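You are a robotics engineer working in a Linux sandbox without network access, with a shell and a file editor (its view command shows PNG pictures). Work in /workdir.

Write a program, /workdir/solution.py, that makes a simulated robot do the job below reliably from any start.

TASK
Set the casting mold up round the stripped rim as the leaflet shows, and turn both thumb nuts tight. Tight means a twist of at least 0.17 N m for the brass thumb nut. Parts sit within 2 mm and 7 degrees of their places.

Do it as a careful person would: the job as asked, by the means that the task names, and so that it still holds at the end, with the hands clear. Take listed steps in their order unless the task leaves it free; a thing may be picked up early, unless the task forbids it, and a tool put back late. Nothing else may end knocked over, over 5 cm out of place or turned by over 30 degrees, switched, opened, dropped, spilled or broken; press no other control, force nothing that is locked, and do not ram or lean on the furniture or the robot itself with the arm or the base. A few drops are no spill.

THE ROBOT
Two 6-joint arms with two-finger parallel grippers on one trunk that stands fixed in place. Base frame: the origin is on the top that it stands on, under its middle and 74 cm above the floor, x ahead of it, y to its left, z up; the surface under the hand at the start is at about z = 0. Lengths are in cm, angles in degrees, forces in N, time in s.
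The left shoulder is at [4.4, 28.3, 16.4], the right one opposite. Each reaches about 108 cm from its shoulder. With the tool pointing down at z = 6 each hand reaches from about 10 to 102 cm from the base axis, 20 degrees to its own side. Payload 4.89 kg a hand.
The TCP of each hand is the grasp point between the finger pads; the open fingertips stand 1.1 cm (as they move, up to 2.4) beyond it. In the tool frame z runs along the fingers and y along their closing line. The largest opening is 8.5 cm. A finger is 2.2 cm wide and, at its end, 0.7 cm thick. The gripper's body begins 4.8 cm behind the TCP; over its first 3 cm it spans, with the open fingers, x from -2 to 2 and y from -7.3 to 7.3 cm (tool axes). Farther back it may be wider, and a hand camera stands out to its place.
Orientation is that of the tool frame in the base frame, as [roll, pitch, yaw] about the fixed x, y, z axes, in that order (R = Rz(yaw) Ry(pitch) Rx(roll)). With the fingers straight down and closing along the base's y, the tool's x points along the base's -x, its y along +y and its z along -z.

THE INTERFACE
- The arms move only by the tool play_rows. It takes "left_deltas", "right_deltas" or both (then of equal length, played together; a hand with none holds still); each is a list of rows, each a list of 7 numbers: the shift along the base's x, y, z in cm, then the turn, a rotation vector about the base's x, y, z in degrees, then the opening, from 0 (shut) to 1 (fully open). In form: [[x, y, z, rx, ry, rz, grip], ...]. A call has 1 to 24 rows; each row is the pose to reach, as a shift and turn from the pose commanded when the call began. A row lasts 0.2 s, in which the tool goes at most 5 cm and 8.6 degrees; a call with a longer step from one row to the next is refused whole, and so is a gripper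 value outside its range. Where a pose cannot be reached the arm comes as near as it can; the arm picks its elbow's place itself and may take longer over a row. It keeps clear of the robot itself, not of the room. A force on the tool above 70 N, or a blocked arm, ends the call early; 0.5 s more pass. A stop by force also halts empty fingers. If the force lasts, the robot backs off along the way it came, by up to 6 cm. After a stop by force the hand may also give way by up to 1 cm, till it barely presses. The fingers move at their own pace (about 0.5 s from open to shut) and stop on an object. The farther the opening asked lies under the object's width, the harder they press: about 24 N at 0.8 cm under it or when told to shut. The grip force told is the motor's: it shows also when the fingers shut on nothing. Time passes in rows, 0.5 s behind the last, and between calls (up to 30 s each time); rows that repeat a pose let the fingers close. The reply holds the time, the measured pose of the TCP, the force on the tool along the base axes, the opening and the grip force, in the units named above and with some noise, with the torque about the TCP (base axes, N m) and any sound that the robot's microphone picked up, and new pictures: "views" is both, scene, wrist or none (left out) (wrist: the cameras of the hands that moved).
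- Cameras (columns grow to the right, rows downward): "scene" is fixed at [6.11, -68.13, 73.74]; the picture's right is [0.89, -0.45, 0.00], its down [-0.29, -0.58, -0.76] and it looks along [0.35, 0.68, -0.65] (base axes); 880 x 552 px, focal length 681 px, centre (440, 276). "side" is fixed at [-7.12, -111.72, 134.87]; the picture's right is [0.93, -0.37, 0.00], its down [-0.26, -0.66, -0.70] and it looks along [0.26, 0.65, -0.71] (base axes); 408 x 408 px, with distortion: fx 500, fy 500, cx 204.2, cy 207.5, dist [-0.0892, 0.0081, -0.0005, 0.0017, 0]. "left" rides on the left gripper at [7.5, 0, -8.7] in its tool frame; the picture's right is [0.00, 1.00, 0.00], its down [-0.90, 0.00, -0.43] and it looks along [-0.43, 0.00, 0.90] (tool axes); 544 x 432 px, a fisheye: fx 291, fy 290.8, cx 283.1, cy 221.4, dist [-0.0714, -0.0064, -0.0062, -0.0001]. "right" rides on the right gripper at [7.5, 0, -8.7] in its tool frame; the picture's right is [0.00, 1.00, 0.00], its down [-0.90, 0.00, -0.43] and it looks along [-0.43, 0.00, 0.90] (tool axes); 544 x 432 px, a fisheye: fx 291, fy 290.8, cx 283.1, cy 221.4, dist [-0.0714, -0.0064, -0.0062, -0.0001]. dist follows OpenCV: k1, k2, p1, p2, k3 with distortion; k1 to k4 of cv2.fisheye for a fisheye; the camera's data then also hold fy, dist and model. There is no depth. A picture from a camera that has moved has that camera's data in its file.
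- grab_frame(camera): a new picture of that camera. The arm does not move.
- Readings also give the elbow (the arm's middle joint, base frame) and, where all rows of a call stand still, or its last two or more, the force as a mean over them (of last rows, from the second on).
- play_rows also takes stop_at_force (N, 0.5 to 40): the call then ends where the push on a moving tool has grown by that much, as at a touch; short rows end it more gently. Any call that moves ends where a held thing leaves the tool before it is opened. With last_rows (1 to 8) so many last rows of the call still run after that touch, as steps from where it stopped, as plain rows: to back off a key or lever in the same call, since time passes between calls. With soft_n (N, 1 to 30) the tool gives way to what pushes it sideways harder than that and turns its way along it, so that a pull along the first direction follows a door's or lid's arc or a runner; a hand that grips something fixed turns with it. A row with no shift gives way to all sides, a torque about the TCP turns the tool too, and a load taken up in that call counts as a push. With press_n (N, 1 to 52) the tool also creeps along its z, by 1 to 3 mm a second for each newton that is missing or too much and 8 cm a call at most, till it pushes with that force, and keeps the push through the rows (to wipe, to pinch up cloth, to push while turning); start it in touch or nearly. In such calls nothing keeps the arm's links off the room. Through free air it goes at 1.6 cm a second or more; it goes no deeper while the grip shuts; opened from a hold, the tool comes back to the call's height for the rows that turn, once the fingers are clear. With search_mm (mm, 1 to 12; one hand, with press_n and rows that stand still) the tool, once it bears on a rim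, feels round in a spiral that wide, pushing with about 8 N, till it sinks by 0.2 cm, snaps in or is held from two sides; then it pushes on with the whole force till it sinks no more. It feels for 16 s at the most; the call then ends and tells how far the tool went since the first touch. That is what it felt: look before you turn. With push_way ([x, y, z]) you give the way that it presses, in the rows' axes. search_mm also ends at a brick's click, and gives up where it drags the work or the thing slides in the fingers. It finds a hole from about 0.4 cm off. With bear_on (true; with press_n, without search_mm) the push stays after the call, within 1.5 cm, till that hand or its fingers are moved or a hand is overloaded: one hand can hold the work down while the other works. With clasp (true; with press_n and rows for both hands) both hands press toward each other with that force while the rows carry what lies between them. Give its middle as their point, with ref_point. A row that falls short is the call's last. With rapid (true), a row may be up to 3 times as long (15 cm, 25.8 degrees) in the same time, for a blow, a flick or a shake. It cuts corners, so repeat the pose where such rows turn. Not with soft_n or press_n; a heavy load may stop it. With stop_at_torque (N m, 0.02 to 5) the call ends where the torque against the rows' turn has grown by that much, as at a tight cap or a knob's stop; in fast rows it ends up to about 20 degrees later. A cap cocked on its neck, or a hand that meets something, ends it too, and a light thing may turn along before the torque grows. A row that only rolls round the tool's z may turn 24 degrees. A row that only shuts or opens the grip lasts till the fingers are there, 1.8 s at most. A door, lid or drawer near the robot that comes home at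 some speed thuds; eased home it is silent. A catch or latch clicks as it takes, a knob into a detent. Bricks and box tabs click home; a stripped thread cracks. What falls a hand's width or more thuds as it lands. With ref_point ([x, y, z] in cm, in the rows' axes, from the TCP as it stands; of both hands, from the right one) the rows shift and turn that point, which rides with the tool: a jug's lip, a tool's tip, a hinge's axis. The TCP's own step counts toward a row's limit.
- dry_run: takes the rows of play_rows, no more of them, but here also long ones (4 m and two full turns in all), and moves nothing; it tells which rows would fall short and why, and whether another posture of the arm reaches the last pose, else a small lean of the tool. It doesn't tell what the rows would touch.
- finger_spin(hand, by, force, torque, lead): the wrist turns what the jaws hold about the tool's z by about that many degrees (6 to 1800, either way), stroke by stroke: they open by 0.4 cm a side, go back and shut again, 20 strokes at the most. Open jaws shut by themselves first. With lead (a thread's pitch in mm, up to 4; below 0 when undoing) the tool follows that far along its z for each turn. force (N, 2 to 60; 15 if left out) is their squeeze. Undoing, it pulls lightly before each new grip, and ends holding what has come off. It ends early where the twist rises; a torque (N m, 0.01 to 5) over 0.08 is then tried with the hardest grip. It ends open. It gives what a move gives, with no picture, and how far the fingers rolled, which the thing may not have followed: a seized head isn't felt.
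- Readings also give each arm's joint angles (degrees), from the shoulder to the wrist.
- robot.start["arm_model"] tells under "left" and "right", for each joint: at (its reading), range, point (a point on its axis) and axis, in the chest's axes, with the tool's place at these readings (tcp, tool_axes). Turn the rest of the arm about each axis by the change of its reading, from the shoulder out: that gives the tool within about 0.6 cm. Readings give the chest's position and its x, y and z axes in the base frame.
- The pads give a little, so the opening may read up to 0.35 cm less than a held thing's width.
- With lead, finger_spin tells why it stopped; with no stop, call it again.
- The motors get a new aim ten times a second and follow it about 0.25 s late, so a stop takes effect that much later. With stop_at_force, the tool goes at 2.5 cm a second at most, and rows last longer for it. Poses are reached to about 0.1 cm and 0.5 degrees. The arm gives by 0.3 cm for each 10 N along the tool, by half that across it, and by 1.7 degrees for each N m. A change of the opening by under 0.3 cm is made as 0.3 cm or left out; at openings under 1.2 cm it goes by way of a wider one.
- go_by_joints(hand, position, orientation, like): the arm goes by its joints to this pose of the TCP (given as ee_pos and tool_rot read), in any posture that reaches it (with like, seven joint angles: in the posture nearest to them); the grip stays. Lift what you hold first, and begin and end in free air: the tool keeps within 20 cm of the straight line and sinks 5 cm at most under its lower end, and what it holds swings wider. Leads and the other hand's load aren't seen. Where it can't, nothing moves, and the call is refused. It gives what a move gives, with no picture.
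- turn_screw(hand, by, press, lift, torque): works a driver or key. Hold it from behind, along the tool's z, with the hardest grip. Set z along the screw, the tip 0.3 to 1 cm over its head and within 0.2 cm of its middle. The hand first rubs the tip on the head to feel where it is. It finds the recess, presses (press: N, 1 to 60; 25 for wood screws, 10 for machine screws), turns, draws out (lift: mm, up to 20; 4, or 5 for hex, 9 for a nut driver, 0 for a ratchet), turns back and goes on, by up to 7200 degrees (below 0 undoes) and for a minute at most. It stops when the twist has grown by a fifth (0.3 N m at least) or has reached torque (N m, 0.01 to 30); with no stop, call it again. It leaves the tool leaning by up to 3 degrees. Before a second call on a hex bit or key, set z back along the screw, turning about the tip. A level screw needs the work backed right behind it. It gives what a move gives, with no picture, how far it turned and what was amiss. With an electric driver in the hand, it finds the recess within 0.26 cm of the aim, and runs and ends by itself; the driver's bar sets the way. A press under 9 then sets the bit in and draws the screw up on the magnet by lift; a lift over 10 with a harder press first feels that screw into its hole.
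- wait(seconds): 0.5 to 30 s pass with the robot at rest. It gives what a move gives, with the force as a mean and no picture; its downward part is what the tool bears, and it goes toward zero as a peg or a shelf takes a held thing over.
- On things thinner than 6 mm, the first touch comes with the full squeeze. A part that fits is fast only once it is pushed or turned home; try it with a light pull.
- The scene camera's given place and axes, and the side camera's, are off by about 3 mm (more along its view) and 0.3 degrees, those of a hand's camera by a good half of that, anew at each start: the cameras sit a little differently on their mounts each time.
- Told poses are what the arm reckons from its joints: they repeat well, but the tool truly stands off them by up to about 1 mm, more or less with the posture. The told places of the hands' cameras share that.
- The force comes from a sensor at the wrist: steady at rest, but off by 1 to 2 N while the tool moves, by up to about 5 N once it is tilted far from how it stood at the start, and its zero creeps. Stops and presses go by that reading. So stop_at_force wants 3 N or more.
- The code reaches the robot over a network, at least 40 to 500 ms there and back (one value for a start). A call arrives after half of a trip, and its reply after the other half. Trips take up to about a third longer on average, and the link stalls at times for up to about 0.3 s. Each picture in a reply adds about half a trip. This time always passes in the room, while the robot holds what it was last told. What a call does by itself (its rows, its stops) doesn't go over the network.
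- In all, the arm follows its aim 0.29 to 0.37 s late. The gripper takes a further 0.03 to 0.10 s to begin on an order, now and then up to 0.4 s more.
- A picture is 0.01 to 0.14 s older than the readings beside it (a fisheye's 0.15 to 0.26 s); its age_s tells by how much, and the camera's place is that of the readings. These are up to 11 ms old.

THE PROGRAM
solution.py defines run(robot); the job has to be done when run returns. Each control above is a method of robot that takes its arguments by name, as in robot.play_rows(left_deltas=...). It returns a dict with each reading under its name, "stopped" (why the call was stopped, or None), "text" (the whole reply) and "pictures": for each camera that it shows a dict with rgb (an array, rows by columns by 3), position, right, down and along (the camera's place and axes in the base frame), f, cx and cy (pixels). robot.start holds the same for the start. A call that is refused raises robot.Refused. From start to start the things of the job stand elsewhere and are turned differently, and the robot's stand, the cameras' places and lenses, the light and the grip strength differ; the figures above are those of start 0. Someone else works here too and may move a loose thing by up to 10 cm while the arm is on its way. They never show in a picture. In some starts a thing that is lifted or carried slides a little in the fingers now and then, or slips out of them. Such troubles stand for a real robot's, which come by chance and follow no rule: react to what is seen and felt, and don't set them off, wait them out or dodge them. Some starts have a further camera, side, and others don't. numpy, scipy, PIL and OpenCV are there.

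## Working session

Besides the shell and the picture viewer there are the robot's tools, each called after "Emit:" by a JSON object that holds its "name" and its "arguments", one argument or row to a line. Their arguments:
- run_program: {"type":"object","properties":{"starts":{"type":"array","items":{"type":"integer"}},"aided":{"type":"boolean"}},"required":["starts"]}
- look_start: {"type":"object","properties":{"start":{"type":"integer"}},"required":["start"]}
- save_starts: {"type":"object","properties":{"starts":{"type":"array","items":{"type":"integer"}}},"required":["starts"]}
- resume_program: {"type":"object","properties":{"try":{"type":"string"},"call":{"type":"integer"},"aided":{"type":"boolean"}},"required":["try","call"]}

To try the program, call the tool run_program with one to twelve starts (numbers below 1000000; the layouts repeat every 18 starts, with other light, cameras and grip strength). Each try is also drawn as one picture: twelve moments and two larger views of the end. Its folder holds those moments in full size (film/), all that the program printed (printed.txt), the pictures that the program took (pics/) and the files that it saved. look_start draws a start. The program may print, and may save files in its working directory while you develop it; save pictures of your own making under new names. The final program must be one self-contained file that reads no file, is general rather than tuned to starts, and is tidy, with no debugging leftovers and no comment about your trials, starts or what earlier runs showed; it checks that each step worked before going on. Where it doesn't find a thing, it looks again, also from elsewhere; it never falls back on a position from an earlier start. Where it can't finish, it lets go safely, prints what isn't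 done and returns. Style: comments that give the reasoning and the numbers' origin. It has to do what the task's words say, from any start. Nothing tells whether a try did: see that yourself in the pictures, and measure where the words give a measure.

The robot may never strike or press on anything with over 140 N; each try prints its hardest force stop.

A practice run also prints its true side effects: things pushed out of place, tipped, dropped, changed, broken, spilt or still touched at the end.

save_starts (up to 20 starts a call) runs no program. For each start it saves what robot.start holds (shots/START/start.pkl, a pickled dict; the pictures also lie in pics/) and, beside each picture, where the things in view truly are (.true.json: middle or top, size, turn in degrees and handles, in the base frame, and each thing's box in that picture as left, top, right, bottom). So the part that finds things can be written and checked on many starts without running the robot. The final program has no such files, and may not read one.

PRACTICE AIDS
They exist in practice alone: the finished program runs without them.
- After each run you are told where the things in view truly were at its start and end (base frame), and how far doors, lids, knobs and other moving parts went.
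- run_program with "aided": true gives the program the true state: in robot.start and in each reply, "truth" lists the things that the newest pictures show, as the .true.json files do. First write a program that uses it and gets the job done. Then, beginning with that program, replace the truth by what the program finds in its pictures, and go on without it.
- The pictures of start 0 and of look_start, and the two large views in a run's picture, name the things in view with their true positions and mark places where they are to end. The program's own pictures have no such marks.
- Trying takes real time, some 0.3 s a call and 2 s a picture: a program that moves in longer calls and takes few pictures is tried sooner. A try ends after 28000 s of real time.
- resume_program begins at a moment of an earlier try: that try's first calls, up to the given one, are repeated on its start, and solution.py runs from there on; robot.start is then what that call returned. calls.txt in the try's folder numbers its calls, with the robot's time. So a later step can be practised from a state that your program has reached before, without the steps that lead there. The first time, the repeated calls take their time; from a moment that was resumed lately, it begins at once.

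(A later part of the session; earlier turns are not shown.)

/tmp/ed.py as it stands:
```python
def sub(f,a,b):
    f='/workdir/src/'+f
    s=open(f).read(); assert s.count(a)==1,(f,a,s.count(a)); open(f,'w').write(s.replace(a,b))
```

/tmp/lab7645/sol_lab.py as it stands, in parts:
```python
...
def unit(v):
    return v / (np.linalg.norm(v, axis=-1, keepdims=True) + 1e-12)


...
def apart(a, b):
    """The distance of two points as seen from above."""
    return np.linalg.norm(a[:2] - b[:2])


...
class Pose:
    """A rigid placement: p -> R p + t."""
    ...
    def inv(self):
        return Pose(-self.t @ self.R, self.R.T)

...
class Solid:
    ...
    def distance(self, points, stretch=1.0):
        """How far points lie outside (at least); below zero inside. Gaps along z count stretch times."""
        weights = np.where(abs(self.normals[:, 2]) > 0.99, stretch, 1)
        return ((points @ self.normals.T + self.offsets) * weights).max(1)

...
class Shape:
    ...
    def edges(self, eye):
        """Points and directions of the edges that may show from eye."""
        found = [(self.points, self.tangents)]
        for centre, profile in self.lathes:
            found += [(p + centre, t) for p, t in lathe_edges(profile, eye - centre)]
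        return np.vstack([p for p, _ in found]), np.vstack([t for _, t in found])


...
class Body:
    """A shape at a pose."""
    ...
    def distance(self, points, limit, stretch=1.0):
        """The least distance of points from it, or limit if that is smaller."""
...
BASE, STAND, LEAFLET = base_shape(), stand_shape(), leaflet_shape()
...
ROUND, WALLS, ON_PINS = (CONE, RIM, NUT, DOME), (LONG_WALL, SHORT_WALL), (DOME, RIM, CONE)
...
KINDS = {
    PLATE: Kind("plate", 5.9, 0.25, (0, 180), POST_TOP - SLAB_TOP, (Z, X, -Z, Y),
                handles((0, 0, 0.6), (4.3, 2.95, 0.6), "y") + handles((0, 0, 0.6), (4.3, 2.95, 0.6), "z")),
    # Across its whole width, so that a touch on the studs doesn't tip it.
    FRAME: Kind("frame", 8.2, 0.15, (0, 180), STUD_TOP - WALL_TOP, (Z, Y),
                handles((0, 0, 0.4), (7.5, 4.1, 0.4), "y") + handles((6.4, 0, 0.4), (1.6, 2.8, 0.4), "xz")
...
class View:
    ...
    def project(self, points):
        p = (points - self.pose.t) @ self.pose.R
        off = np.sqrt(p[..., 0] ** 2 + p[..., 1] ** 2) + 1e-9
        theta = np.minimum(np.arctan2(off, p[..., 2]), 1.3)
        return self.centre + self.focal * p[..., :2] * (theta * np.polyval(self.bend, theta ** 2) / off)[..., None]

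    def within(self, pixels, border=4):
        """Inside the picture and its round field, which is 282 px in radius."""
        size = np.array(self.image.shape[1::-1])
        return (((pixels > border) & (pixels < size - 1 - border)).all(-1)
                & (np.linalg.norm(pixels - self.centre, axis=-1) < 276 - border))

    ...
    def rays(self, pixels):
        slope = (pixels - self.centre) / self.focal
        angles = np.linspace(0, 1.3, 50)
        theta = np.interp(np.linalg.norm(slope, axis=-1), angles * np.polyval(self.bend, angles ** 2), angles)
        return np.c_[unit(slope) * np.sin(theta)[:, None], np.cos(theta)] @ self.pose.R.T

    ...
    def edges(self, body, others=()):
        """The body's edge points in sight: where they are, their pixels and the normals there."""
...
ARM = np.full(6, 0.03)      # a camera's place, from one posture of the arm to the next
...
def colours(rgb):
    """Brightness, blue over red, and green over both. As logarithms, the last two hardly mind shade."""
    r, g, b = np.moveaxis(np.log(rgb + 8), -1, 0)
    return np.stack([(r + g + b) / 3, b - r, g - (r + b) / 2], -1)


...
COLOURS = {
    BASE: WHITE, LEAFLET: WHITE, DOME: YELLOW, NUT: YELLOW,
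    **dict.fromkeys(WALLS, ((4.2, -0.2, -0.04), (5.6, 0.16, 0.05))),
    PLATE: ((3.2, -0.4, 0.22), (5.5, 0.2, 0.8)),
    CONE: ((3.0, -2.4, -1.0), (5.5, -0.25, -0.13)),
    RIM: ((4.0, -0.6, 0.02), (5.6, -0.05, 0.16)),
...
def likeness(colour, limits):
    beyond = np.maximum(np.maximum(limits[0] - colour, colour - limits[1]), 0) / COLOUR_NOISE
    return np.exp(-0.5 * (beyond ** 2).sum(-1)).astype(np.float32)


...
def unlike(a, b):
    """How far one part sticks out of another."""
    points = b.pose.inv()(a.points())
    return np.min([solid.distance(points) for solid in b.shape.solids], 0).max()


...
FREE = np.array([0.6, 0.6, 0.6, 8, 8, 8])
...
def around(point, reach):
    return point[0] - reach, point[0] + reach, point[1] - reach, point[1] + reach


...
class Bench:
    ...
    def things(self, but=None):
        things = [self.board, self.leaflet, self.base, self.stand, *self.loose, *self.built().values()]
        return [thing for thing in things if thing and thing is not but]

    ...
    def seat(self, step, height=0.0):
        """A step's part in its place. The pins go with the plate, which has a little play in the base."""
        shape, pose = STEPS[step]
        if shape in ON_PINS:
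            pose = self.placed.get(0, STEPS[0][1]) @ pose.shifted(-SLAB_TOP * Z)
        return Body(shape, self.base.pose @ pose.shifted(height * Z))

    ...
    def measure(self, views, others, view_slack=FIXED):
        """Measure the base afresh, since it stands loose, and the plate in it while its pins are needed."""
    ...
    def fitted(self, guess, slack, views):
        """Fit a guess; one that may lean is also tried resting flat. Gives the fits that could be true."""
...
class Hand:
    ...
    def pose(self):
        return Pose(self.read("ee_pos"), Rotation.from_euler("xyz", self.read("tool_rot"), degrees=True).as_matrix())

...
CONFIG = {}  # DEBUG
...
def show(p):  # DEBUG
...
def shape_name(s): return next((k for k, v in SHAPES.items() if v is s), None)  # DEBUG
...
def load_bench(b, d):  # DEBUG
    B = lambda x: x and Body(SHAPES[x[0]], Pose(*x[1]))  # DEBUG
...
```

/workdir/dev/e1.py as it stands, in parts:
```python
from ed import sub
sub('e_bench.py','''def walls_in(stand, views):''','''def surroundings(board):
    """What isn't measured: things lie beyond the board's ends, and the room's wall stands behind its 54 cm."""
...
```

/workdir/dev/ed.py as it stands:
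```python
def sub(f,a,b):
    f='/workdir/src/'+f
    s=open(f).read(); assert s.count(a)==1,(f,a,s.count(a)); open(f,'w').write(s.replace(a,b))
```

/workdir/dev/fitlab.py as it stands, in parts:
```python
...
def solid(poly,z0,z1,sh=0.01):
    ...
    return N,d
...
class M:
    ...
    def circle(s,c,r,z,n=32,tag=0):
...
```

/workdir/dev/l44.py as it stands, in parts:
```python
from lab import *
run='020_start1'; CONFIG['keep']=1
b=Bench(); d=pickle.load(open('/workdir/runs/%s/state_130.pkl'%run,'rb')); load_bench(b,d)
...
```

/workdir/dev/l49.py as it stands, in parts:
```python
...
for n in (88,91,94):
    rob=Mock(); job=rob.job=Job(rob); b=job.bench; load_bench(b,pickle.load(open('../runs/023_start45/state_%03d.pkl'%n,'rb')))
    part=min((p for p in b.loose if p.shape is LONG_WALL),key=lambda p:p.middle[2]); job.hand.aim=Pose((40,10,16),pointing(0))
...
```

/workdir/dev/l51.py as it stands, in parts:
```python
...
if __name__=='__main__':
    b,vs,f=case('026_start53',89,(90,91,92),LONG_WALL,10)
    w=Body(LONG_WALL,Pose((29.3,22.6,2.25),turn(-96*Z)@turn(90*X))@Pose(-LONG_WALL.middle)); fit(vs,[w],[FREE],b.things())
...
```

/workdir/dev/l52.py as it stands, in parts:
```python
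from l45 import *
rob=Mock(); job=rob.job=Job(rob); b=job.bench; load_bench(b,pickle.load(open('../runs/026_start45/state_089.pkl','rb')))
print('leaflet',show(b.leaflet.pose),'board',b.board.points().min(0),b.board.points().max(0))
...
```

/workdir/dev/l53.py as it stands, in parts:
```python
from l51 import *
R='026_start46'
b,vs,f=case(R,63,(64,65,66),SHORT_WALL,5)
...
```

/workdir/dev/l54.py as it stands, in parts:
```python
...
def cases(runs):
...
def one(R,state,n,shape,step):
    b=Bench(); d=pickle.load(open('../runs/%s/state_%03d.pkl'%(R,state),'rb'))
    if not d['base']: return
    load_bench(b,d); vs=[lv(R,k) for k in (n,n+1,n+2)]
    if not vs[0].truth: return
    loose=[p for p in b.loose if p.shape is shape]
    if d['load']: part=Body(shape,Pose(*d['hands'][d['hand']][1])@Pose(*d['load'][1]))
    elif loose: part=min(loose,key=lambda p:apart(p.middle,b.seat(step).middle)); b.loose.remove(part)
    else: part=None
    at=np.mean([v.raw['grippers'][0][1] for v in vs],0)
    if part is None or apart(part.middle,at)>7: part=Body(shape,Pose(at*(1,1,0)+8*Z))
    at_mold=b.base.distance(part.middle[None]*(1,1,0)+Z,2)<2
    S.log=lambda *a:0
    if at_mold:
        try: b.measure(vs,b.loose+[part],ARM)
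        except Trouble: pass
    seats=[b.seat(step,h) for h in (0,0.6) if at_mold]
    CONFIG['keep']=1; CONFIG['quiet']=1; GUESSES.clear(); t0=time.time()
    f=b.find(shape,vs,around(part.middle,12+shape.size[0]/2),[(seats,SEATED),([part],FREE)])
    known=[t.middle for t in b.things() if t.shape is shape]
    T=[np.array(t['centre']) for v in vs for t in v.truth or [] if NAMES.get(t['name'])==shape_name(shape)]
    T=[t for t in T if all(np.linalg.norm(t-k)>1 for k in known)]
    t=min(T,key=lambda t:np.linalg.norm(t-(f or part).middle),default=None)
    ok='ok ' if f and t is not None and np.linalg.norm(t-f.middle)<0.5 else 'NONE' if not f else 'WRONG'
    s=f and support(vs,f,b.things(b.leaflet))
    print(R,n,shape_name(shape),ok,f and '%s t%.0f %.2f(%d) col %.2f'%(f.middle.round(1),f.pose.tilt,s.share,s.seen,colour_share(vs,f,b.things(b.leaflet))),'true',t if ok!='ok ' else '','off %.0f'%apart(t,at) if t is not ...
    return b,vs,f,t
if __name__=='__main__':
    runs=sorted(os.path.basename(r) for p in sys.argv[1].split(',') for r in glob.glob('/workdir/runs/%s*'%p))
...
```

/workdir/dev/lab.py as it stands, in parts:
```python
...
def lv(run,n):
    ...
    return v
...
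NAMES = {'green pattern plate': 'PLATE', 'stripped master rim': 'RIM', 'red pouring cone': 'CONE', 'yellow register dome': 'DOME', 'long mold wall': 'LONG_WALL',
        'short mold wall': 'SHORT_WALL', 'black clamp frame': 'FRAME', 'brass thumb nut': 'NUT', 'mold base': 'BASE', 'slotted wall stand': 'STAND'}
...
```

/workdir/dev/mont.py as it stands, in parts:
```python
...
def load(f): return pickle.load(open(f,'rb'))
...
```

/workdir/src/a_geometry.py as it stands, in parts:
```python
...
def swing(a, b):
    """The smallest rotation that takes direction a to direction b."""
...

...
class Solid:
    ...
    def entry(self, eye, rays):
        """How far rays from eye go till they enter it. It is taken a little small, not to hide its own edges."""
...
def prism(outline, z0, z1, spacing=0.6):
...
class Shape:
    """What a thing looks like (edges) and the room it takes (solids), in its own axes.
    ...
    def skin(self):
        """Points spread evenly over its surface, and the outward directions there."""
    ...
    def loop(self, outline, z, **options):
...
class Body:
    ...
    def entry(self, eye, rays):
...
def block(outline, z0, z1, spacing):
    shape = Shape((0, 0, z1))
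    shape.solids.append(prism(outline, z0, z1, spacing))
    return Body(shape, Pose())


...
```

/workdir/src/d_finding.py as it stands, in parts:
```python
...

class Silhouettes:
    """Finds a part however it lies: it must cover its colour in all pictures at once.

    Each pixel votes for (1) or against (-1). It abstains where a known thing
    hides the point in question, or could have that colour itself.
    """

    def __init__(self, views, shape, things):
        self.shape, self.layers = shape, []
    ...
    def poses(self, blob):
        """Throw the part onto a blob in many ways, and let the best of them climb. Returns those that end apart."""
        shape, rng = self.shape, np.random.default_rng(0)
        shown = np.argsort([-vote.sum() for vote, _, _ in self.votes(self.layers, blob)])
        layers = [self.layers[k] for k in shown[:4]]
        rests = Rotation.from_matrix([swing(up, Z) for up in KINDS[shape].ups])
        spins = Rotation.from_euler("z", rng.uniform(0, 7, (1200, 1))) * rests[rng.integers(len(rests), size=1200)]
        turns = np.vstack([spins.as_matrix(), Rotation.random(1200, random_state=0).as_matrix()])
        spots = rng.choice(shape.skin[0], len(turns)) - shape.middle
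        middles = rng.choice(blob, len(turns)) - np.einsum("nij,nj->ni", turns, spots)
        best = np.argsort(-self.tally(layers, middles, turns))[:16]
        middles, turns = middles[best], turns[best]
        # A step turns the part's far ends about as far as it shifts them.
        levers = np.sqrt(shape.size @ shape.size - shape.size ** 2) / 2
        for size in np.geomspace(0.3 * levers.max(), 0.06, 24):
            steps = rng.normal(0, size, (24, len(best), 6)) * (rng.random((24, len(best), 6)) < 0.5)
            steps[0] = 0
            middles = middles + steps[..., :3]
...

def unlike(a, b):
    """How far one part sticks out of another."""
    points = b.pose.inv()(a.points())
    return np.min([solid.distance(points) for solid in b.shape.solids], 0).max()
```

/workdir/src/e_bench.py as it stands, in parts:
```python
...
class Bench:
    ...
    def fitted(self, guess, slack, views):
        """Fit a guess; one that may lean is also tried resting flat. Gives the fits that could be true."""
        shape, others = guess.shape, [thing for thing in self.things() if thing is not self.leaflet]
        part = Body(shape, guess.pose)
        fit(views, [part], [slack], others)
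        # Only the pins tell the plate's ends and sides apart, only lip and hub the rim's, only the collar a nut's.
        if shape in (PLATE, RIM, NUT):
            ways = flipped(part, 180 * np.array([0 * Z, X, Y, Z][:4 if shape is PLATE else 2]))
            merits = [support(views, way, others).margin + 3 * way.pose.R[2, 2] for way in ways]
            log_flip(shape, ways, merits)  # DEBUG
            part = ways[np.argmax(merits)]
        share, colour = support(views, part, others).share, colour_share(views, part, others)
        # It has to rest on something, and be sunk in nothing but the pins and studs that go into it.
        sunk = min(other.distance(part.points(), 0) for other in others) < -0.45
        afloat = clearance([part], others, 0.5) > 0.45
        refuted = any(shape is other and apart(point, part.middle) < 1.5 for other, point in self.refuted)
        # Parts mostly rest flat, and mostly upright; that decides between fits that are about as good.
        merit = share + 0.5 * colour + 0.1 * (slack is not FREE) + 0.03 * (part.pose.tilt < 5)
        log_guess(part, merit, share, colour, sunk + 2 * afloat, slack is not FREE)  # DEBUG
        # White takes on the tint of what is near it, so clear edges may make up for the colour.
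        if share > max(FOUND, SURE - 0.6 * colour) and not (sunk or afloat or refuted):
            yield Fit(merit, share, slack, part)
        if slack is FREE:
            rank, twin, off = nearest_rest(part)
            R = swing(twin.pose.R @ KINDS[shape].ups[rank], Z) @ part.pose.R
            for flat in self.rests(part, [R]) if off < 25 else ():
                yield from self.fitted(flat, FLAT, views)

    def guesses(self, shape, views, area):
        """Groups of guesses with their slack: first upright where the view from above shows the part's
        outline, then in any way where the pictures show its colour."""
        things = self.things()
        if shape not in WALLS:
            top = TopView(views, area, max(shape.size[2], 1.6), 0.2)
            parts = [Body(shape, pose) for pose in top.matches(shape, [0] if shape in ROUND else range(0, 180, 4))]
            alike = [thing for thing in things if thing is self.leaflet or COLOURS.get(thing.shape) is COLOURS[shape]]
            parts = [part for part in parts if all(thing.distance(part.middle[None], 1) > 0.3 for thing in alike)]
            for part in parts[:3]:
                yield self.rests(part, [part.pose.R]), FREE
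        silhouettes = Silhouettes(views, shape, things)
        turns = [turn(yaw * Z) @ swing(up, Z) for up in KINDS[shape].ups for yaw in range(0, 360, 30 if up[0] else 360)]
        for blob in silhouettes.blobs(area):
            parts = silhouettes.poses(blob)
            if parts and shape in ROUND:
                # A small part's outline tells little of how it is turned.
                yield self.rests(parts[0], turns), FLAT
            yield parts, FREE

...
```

```bash
cd /workdir/dev; cat > l55.py <<'E'
from l54 import *
class Edges:
    def __init__(self, views, shape, things):
        self.shape, self.things, self.layers = shape, things, []
        points, tangents = shape.edges(100 * Z)
        chosen = np.linspace(0, len(points) - 1, 64).astype(int)
        self.points, self.tangents = points[chosen] - shape.middle, tangents[chosen]
        for view in views:
            gy, gx = (ndimage.gaussian_filter(view.image, (1, 1, 0), order=o) for o in ((1, 0, 0), (0, 1, 0)))
            doubled = -((gx + 1j * gy) ** 2).sum(-1)
            new = cv2.Canny(cv2.GaussianBlur(view.image, (0, 0), 0.8).astype(np.uint8), 15, 30)
            for thing in things:
                _, pixels, normals = view.edges(thing, things)
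                ends = pixels[:, None] + normals[:, None, ::-1] * ((-4, 4), (4, -4))
                cv2.polylines(new, np.rint(ends).astype(np.int32), False, 0, 2)
            alike = ndimage.maximum_filter(likeness(colours(view.image), COLOURS[shape]), 5)
            self.layers.append((view, 6 * ndimage.gaussian_filter((new > 0) * alike * doubled / (np.abs(doubled) + 4), SIG)))
            view.new=(new>0)*alike
    @staticmethod
    def read(view, field, pixels):
        at = np.clip(np.rint(pixels), 0, np.array(field.shape[::-1]) - 1).astype(int)
        return field[at[..., 1], at[..., 0]] * view.within(pixels)
    def in_space(self, area):
        grid = np.mgrid[area[0]:area[1]:0.25, area[2]:area[3]:0.25, 0.2:10:0.25].reshape(3, -1).T
        grid = grid[sum(np.abs(self.read(view, field, view.project(grid))) > 0.35 for view, field in self.layers) >= 3]
        grid = grid[np.min([solid.distance(thing.pose.inv()(grid)) - 1.0*(thing.shape is LEAFLET) for thing in self.things for solid in thing.shape.solids], 0) > -0.1]
        planes = []
        for view, field in self.layers:
            pixels = view.project(grid)
            along = np.sqrt(self.read(view, field, pixels))
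            planes.append(np.abs(along)[:, None] * unit(np.cross(view.rays(pixels), view.rays(pixels + np.c_[along.real, along.imag]))))
        _, spreads, axes = np.linalg.svd(np.stack(planes, 1))
        agreed = spreads[:, 2] < 0.1 * spreads[:, 1]
        return grid[agreed], axes[agreed, 2]
    def tally(self, middles, turns):
        points = middles[:, None] + self.points @ turns.swapaxes(1, 2)
        ahead = points + 0.1 * self.tangents @ turns.swapaxes(1, 2)
        total = 0
        for view, field in self.layers:
            pixels = view.project(points)
            along = (view.project(ahead) - pixels) @ (1, -1j)
            total += np.minimum((self.read(view, field, pixels) * along ** 2).real / (np.abs(along) ** 2 + 0.05),0.8).mean(1)
        return total
    def poses(self, area):
        rng = np.random.default_rng(0); shape=self.shape
        spots, ways = self.in_space(area); self.spots=spots
        if not len(spots): return []
        there, here = rng.integers(len(spots), size=N), rng.integers(len(self.points), size=N)
        frames = lambda a: np.stack([a, b := unit(np.cross(a, rng.normal(size=a.shape))), np.cross(a, b)], -1)
        turns = frames(ways[there] * rng.choice((-1, 1), (N, 1))) @ frames(self.tangents[here]).swapaxes(1, 2)
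        middles = spots[there] - np.einsum("nij,nj->ni", turns, self.points[here])
        ok=middles[:,2]+(turns[:,2]@self.points.T).min(1)>-0.4
        middles,turns=middles[ok],turns[ok]
        best = np.argsort(-self.tally(middles, turns))[:KEEP]
        middles, turns = middles[best], turns[best]
        levers = np.sqrt(shape.size @ shape.size - shape.size ** 2) / 2
        for size in np.geomspace(0.5, 0.06, 24):
            steps = rng.normal(0, size, (24, len(best), 6)) * (rng.random((24, len(best), 6)) < 0.5)
            steps[0] = 0
            middles = middles + steps[..., :3]
            twists = Rotation.from_rotvec(steps[..., 3:].reshape(-1, 3) / levers)
            turns = turns @ twists.as_matrix().reshape(24, -1, 3, 3)
            totals = self.tally(middles.reshape(-1, 3), turns.reshape(-1, 3, 3)).reshape(24, -1)
            fittest = totals.argmax(0), np.arange(len(best))
            middles, turns, totals = middles[fittest], turns[fittest], totals[fittest]
        found = []
        for k in np.argsort(-totals):
            part = Body(shape, Pose(middles[k] - turns[k] @ shape.middle, turns[k])); part.total=totals[k]
            if totals[k] > 0.6 * totals.max() and all(unlike(part, other) > 0.3 for other in found):
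                found.append(part)
        return found[:6]
SIG,N,KEEP=2.5,20000,32
HARD=[('020_start1',115),('020_start1',118),('020_start1',121),('020_start4',106),('020_start7',19),('020_start7',22),('023_start45',16),('023_start45',19),('023_start45',22),('023_start46',37),('023_start49',96),('026_start45',109),('026_start45',112),('026_start46',64),('026_start46',67),('026_start46',75),('026_start52',78),('026_start53',90)]
def setup(R,n):
    _,state,n,shape,step=next(c for c in cases([R]) if c[2]==n)
    b=Bench(); d=pickle.load(open('../runs/%s/state_%03d.pkl'%(R,state),'rb')); load_bench(b,d); vs=[lv(R,k) for k in (n,n+1,n+2)]
    loose=[p for p in b.loose if p.shape is shape]
    if loose and not d['load']: b.loose.remove(min(loose,key=lambda p:apart(p.middle,b.seat(step).middle)))
    known=[t.middle for t in b.things() if t.shape is shape]
    T=[np.array(t['centre']) for v in vs for t in v.truth or [] if NAMES.get(t['name'])==shape_name(shape)]
    t=[t for t in T if all(np.linalg.norm(t-k)>1 for k in known)][0]
    S.log=lambda *a:0
    try: b.measure(vs,b.loose,ARM)
    except Trouble: pass
    return b,vs,shape,t,np.mean([v.raw['grippers'][0][1] for v in vs],0)
if __name__=='__main__':
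  k,m=(int(x) for x in sys.argv[1].split('/'))
  for R,n in HARD[k::m]:
    b,vs,shape,t,at=setup(R,n); t0=time.time(); CONFIG['keep']=1
    e=Edges(vs,shape,b.things()); ps=e.poses(around(at,12+shape.size[0]/2)); t1=time.time()-t0
    fits=[f for p in ps for f in b.fitted(p,FREE,vs)]; f=max(fits,key=lambda f:f.merit,default=None)
    print(R,n,shape_name(shape),'spots',len(e.spots),'near',(np.linalg.norm(e.spots-t,axis=1)<shape.size[0]/2+1.5).sum(),['%.2f:%.1f'%(p.total,np.linalg.norm(p.middle-t)) for p in ps],'->',f and 'merit %.2f share %.2f err %.1f'%(f.merit,f.share,np.linalg.norm(f.part.middle-t)),'%.0fs'%t1,flush=True)
E
(python3 l55.py 0/2 > /tmp/r0.txt 2>&1 &) ; python3 l55.py 1/2 > /tmp/r1.txt 2>&1; sleep 15; cat /tmp/r0.txt /tmp/r1.txt | sort -k1,1 -k2,2n
```

```text
020_start1 115 FRAME spots 8664 near 548 ['1.36:12.8', '1.34:13.0', '1.30:12.4', '1.28:14.8', '1.25:13.8', '1.25:13.9'] -> None 2s
020_start1 118 FRAME spots 8835 near 6965 ['1.80:0.1', '1.72:0.2', '1.72:0.4', '1.52:1.0', '1.46:1.4', '1.19:3.8'] -> merit 1.35 share 0.95 err 0.1 2s
020_start1 121 FRAME spots 7664 near 2505 ['1.71:0.3', '1.64:0.3', '1.60:0.1', '1.55:0.3', '1.50:0.8', '1.22:16.4'] -> merit 1.31 share 0.89 err 0.1 2s
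020_start4 106 FRAME spots 5116 near 1176 ['1.43:27.9', '1.41:0.3', '1.38:13.9', '1.37:10.0', '1.37:14.6', '1.35:9.8'] -> merit 1.27 share 0.86 err 0.1 2s
020_start7 19 PLATE spots 942 near 577 ['1.00:0.5', '0.94:0.4', '0.94:0.6', '0.94:0.5', '0.93:0.4', '0.88:0.3'] -> merit 1.12 share 0.70 err 0.3 2s
020_start7 22 PLATE spots 1464 near 1237 ['1.11:0.4', '1.02:0.3', '1.02:0.5', '1.01:0.2', '1.01:0.3', '1.00:0.5'] -> merit 1.19 share 0.71 err 0.3 2s
023_start45 16 PLATE spots 612 near 256 ['0.78:0.4', '0.77:0.3', '0.72:0.5', '0.66:1.0', '0.62:1.0', '0.59:23.9'] -> merit 1.06 share 0.59 err 0.3 2s
023_start45 19 PLATE spots 934 near 540 ['0.87:0.3', '0.84:0.5', '0.78:0.4', '0.76:0.4', '0.63:1.6', '0.61:3.4'] -> merit 1.09 share 0.63 err 0.3 2s
023_start45 22 PLATE spots 559 near 524 ['1.06:0.3', '0.99:0.4', '0.90:0.4', '0.84:1.0', '0.84:0.2', '0.83:0.4'] -> merit 1.09 share 0.61 err 0.3 2s
023_start46 37 RIM spots 8254 near 337 ['2.10:16.2', '2.08:15.7', '2.07:15.9', '2.06:15.7', '2.06:16.5', '2.05:16.0'] -> None 2s
023_start49 96 FRAME spots 7016 near 1180 ['1.35:0.2', '1.29:13.9', '1.29:14.0', '1.29:15.9', '1.29:14.1', '1.29:13.8'] -> merit 1.18 share 0.78 err 0.1 2s
026_start45 109 FRAME spots 4202 near 798 ['1.38:13.6', '1.36:0.2', '1.29:12.3', '1.28:11.5', '1.28:26.5', '1.24:13.5'] -> merit 1.30 share 0.77 err 0.0 2s
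026_start45 112 FRAME spots 3699 near 619 ['1.31:13.9', '1.19:0.2', '1.18:12.0', '1.16:12.9', '1.10:17.7', '1.10:23.2'] -> merit 1.25 share 0.78 err 0.0 2s
026_start46 64 SHORT_WALL spots 4649 near 189 ['2.06:17.0', '2.06:18.0', '2.06:16.7', '2.06:18.3', '2.06:17.0', '2.05:16.6'] -> merit 1.05 share 0.58 err 16.4 2s
026_start46 67 SHORT_WALL spots 6889 near 584 ['2.13:20.4', '2.13:20.6', '2.12:20.4', '2.11:21.3', '2.11:21.0', '2.10:20.8'] -> None 2s
026_start46 75 SHORT_WALL spots 3054 near 134 ['1.96:16.5', '1.95:17.1', '1.93:16.6', '1.79:14.8', '1.71:14.8', '1.68:16.0'] -> merit 1.04 share 0.55 err 15.0 2s
026_start52 78 LONG_WALL spots 6901 near 32 ['1.99:30.2', '1.99:29.8', '1.99:30.3', '1.98:29.9', '1.98:30.6', '1.97:30.1'] -> None 2s
026_start53 90 LONG_WALL spots 5218 near 280 ['1.90:25.1', '1.85:31.1', '1.85:31.3', '1.84:26.7', '1.84:31.6', '1.83:30.3'] -> merit 1.14 share 0.52 err 32.8 2s
```

```bash
cd /workdir/dev; cat > l56.py <<'E'
from l55 import *
ims=[]
for R,n in (('026_start46',64),('026_start52',78),('026_start53',90),('023_start46',37)):
    b,vs,shape,t,at=setup(R,n); e=Edges(vs,shape,b.things()); ps=e.poses(around(at,12+shape.size[0]/2))
    for v in vs:
        im=(v.image*0.5).astype(np.uint8); im[v.new>0.3]=(255,255,0); im=np.ascontiguousarray(im)
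        for a in v.edges(ps[0])[1]: cv2.circle(im,tuple(a.round().astype(int).tolist()),1,(255,0,0),-1)
        cv2.circle(im,tuple(v.project(t).round().astype(int).tolist()),6,(0,255,255),1)
        ims.append(im)
grid(ims,3)
E
python3 l56.py
```

```text
(no output)
```

View /tmp/m.png

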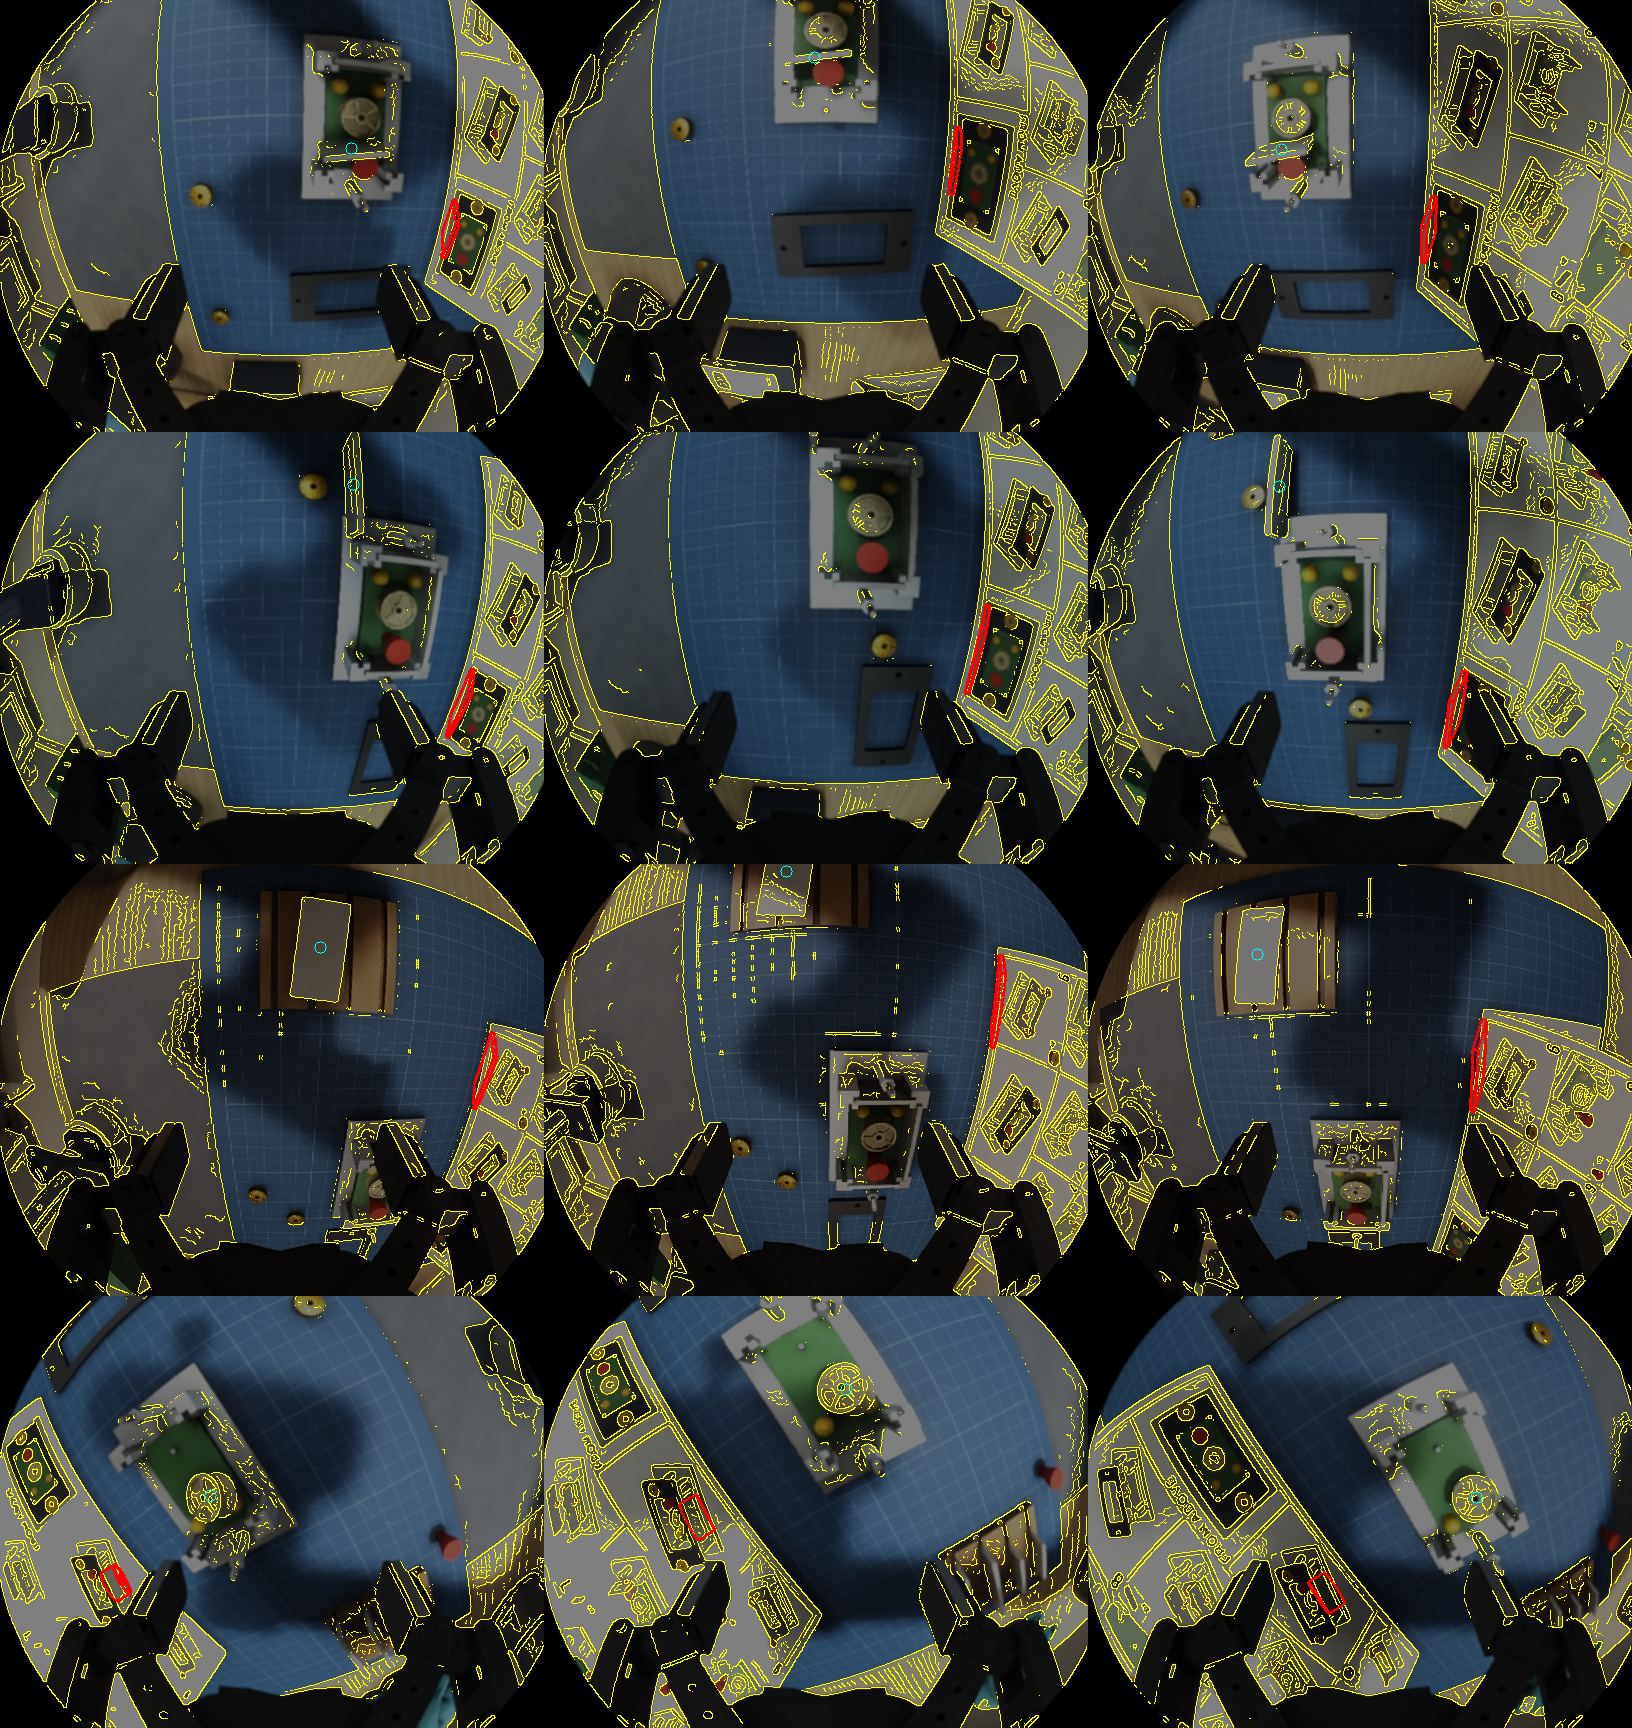

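```bash
cd /workdir/dev; python3 - <<'E'
s=open('/workdir/src/d_finding.py').read()
a=s.index('class Silhouettes:'); b=s.index('def unlike(a, b):')
new='''def climb(shape, tally, middles, turns, stride):
    """Let the best of many poses, given by middle and rotation, climb by random steps. Returns those that end apart."""
    rng, best = np.random.default_rng(0), np.argsort(-tally(middles, turns))[:20]
    middles, turns = middles[best], turns[best]
    # A step turns the part's far ends about as far as it shifts them.
    levers = np.sqrt(shape.size @ shape.size - shape.size ** 2) / 2
    for size in np.geomspace(stride * levers.max(), 0.06, 24):
        steps = rng.normal(0, size, (24, len(best), 6)) * (rng.random((24, len(best), 6)) < 0.5)
        steps[0] = 0
        middles = middles + steps[..., :3]
        turns = turns @ Rotation.from_rotvec(steps[..., 3:].reshape(-1, 3) / levers).as_matrix().reshape(24, -1, 3, 3)
        totals = tally(middles.reshape(-1, 3), turns.reshape(-1, 3, 3)).reshape(24, -1)
        fittest = totals.argmax(0), np.arange(len(best))
        middles, turns, totals = middles[fittest], turns[fittest], totals[fittest]
    found = []
    for k in np.argsort(-totals):
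        part = Body(shape, Pose(middles[k] - turns[k] @ shape.middle, turns[k]))
        if totals[k] > 0.7 * totals.max() and all(unlike(part, other) > 0.3 for other in found):
            found.append(part)
    return found[:5]


class Traces:
    """What one picture shows of a part that is none of the known things.

    votes: for (1) or against (-1) the part by colour; 0 where a known thing could have that colour itself.
    edges: new edges that border on its colour, blurred, as complex numbers of twice their direction.
    """

    def __init__(self, view, shape, things):
        height, width = view.image.shape[:2]
        pixels = np.mgrid[:height:2, :width:2][::-1].reshape(2, -1).T + 0.5
        full = lambda values: np.kron(values.reshape(height // 2, -1), np.ones((2, 2), values.dtype))
        rays, alike = view.rays(pixels), likeness(colours(view.image), COLOURS[shape])
        table = np.where(view.within(pixels), np.abs(view.pose.t[2] / rays[:, 2]), 0)
        ranges = np.array([table, *(thing.entry(view.pose.t, rays) for thing in (view.own_hand, *things))])
        self.view, self.ranges = view, ndimage.minimum_filter(full(ranges.min(0)), 3)
        owners = full(ranges.argmin(0))
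        # Stretches of the colour that are wider than the part can look are table or mat.
        across = int(min(1.3 * np.median(shape.size) * view.focal[0] / (view.pose.t[2] - 4), 200)) | 1
        explained = cv2.morphologyEx(alike, cv2.MORPH_OPEN, np.ones((across, across), np.uint8)) > 0.3
        new = cv2.Canny(cv2.GaussianBlur(view.image, (0, 0), 0.8).astype(np.uint8), 20, 45)
        for k, thing in enumerate((view.own_hand, *things), 1):
            shown = owners == k
            if shown.any() and (thing.shape is LEAFLET or alike[shown].mean() > 0.25):
                explained |= shown
            if thing.shape is LEAFLET or thing is view.own_hand:
                new[ndimage.maximum_filter(shown, 11)] = 0
            _, pixels, normals = view.edges(thing, things)
            ends = pixels[:, None] + normals[:, None, ::-1] * ((-4, 4), (4, -4))
            cv2.polylines(new, np.rint(ends).astype(np.int32), False, 0, 2)
        self.votes = np.minimum(2 * alike - 1, ~ndimage.maximum_filter(explained, 7))
        gy, gx = (ndimage.gaussian_filter(view.image, (1, 1, 0), order=o) for o in ((1, 0, 0), (0, 1, 0)))
        doubled = -((gx + 1j * gy) ** 2).sum(-1)
        self.edges = 6 * ndimage.gaussian_filter(
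            (new > 0) * ndimage.maximum_filter(alike, 5) * doubled / (np.abs(doubled) + 9), 2.5)

    def read(self, image, points):
        """The values of votes or edges at points; 0 where a known thing hides them."""
        pixels = np.clip(np.rint(self.view.project(points)), 0, np.array(image.shape[::-1]) - 1).astype(int)
        at, sight = (pixels[..., 1], pixels[..., 0]), self.view.pose.t - points
        return image[at] * (np.einsum("...i,...i", sight, sight) < (self.ranges[at] + 0.4) ** 2)


def grid_over(area, step):
    return np.moveaxis(np.mgrid[area[0]:area[1]:step, area[2]:area[3]:step, 0.3:9.5:step], 0, -1)


def blobs(shape, traces, area):
    """Clusters of points in the area that the pictures vote for, the weightiest first."""
    grid = grid_over(area, 0.4 if shape in ROUND else 0.5)
    votes = np.array([trace.read(trace.votes, grid) for trace in traces], np.float32)
    weight = votes.sum(0) / ((votes != 0).sum(0) + 1)
    labels, count = ndimage.label(weight > 0.4, np.ones((3, 3, 3)))
    order = np.argsort(-ndimage.sum(weight - 0.3, labels, np.arange(count) + 1))
    return [grid[labels == label + 1] for label in order[:4]]


def poses_by_colour(shape, traces, blob):
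    """However a part lies, it covers its colour in all pictures at once. It is thrown onto a blob in many ways."""
    traces = sorted(traces, key=lambda trace: -trace.read(trace.votes, blob).sum())[:4]

    def tally(middles, turns):
        points = middles[:, None] + (shape.skin[0] - shape.middle) @ turns.swapaxes(1, 2)
        facing, total = shape.skin[1] @ turns.swapaxes(1, 2), 0
        for trace in traces:
            # Each vote counts by the size that its bit of the surface has in the picture.
            sight = trace.view.pose.t - points
            size = np.maximum(np.einsum("...i,...i", facing, sight), 0) / np.einsum("...i,...i", sight, sight) ** 1.5
            total += (trace.read(trace.votes, points) * size).sum(1)
        return total

    rng, rests = np.random.default_rng(0), Rotation.from_matrix([swing(up, Z) for up in KINDS[shape].ups])
    spins = Rotation.from_euler("z", rng.uniform(0, 7, (1200, 1))) * rests[rng.integers(len(rests), size=1200)]
    turns = np.vstack([spins.as_matrix(), Rotation.random(1200, random_state=0).as_matrix()])
    spots = rng.choice(shape.skin[0], len(turns)) - shape.middle
    return climb(shape, tally, rng.choice(blob, len(turns)) - np.einsum("nij,nj->ni", turns, spots), turns, 0.3)


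def edges_in_space(traces, area):
    """Points and directions of edges that three pictures or more agree on."""
    grid = grid_over(area, 0.25).reshape(-1, 3)
    grid = grid[sum(np.abs(trace.read(trace.edges, grid)) > 0.3 for trace in traces) >= 3]
    planes = []
    for trace in traces:
        pixels, along = trace.view.project(grid), np.sqrt(trace.read(trace.edges, grid))
        rays = trace.view.rays(pixels), trace.view.rays(pixels + np.c_[along.real, along.imag])
        planes.append(np.abs(along)[:, None] * unit(np.cross(*rays)))
    _, spreads, axes = np.linalg.svd(np.stack(planes, 1))
    agreed = spreads[:, 2] < 0.1 * spreads[:, 1]
    return grid[agreed], axes[agreed, 2]


def poses_by_edges(shape, traces, area, throws=20000):
    """Where a part lies on things of its own colour, its edges still show. It is thrown so that one meets one."""
    points, tangents = shape.edges(100 * Z)
    chosen = np.linspace(0, len(points) - 1, 64).astype(int)
    points, tangents = points[chosen] - shape.middle, tangents[chosen]

    def tally(middles, turns):
        at, ahead = (middles[:, None] + p @ turns.swapaxes(1, 2) for p in (points, points + 0.1 * tangents))
        total = 0
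        for trace in traces:
            along = (trace.view.project(ahead) - trace.view.project(at)) @ (1, -1j)
            agreement = (trace.read(trace.edges, at) * along ** 2).real / (np.abs(along) ** 2 + 0.05)
            total += np.minimum(agreement, 0.8).sum(1)
        return total

    rng, (spots, ways) = np.random.default_rng(0), edges_in_space(traces, area)
    if not len(spots):
        return []
    frames = lambda a: np.stack([a, b := unit(np.cross(a, rng.normal(size=a.shape))), np.cross(a, b)], -1)
    there, here = rng.integers(len(spots), size=throws), rng.integers(len(points), size=throws)
    turns = frames(ways[there] * rng.choice((-1, 1), (throws, 1))) @ frames(tangents[here]).swapaxes(1, 2)
    return climb(shape, tally, spots[there] - np.einsum("nij,nj->ni", turns, points[here]), turns, 0.08)


'''
open('/workdir/src/d_finding.py','w').write(s[:a]+new+s[b:])
from ed import sub
sub('e_bench.py','''        silhouettes = Silhouettes(views, shape, things)
''','''        traces = [Traces(view, shape, things) for view in views]
''')
sub('e_bench.py','''        for blob in silhouettes.blobs(area):
            parts = silhouettes.poses(blob)
''','''        if shape not in ROUND:
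            yield poses_by_edges(shape, traces, area), FREE
        for blob in blobs(shape, traces, area):
            parts = poses_by_colour(shape, traces, blob)
''')
sub('e_bench.py','''        sunk = min(other.distance(part.points(), 0) for other in others) < -0.45
''','''        sunk = min(other.distance(part.points(), 0) for other in others) < -0.45 or part.points()[:, 2].min() < -0.25
''')
sub('a_geometry.py','''    shape = Shape((0, 0, z1))
    shape.solids.append(prism(outline, z0, z1, spacing))
''','''    shape = Shape((0, 0, z1))
    shape.solids.append(prism(outline, z0, z1, spacing))
    shape.loop(outline, z1, spacing=spacing)
''')
E
cat > l57.py <<'E'
from l55 import *
if __name__=='__main__':
  k,m=(int(x) for x in sys.argv[1].split('/'))
  for R,n in HARD[k::m]:
    b,vs,shape,t,at=setup(R,n); t0=time.time(); CONFIG['keep']=1
    tr=[Traces(v,shape,b.things()) for v in vs]; t2=time.time()-t0; area=around(at,12+shape.size[0]/2)
    ps=poses_by_edges(shape,tr,area); t1=time.time()-t0; spots=edges_in_space(tr,area)[0]
    fits=[f for p in ps for f in b.fitted(p,FREE,vs)]; f=max(fits,key=lambda f:f.merit,default=None)
    print(R,n,shape_name(shape),'spots',len(spots),'near',(np.linalg.norm(spots-t,axis=1)<shape.size[0]/2+1.5).sum(),['%.1f'%(np.linalg.norm(p.middle-t)) for p in ps],'->',f and 'merit %.2f share %.2f err %.1f'%(f.merit,f.share,np.linalg.norm(f.part.middle-t)),'%.1f %.1fs'%(t2,t1),flush=True)
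E
(python3 l57.py 0/2 > /tmp/r0.txt 2>&1 &) ; python3 l57.py 1/2 > /tmp/r1.txt 2>&1; sleep 15; cat /tmp/r0.txt /tmp/r1.txt | sort -k1,1 -k2,2n
```

```text
020_start1 115 FRAME spots 727 near 516 ['0.1', '0.2', '0.2', '0.3', '0.3'] -> merit 1.34 share 0.93 err 0.1 0.5 2.1s
020_start1 118 FRAME spots 7606 near 7592 ['0.2', '0.2', '0.5', '1.7', '1.7'] -> merit 1.35 share 0.95 err 0.1 0.5 2.2s
020_start1 121 FRAME spots 2745 near 2743 ['0.3', '0.2', '0.2', '0.3', '1.2'] -> merit 1.31 share 0.89 err 0.1 0.4 2.2s
020_start4 106 FRAME spots 1106 near 1101 ['0.3', '0.2', '0.1', '0.3', '0.2'] -> merit 1.27 share 0.87 err 0.1 0.5 2.1s
020_start7 19 PLATE spots 528 near 512 ['0.4', '0.3', '0.3', '0.3', '0.4'] -> merit 1.12 share 0.70 err 0.3 0.4 2.0s
020_start7 22 PLATE spots 958 near 931 ['0.3', '0.3', '0.3', '0.3', '0.5'] -> merit 1.19 share 0.72 err 0.3 0.4 1.9s
023_start45 16 PLATE spots 221 near 221 ['0.3', '0.4', '0.3', '0.4', '1.2'] -> merit 1.26 share 0.78 err 0.3 0.4 1.9s
023_start45 19 PLATE spots 455 near 452 ['0.3', '0.3', '0.3', '0.3', '0.4'] -> merit 1.09 share 0.64 err 0.3 0.4 1.9s
023_start45 22 PLATE spots 462 near 444 ['0.4', '0.4', '0.4', '0.8', '0.5'] -> merit 1.08 share 0.61 err 0.3 0.4 2.0s
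023_start46 37 RIM spots 554 near 363 ['1.8', '0.2', '1.7'] -> merit 1.32 share 0.83 err 0.1 0.4 2.0s
023_start49 96 FRAME spots 1071 near 1071 ['0.2', '0.0'] -> merit 1.18 share 0.78 err 0.1 0.4 2.1s
026_start45 109 FRAME spots 779 near 681 ['0.3', '0.3', '0.2'] -> merit 1.30 share 0.77 err 0.0 0.5 2.0s
026_start45 112 FRAME spots 534 near 418 ['0.2'] -> merit 1.25 share 0.78 err 0.0 0.5 2.1s
026_start46 64 SHORT_WALL spots 297 near 284 ['0.2', '0.3', '0.3', '0.2', '0.1'] -> merit 1.02 share 0.65 err 0.2 0.4 1.8s
026_start46 67 SHORT_WALL spots 547 near 512 ['0.1', '0.4', '0.2', '3.8', '1.1'] -> merit 1.09 share 0.69 err 0.1 0.4 2.0s
026_start46 75 SHORT_WALL spots 56 near 47 ['0.1', '0.9', '0.4'] -> None 0.5 1.8s
026_start52 78 LONG_WALL spots 953 near 51 ['0.1', '27.2', '27.4', '26.4', '28.0'] -> merit 1.27 share 0.87 err 0.1 0.5 2.0s
026_start53 90 LONG_WALL spots 1100 near 302 ['0.2', '0.2', '0.3', '1.3', '1.5'] -> merit 1.42 share 0.89 err 0.1 0.5 2.0s
```

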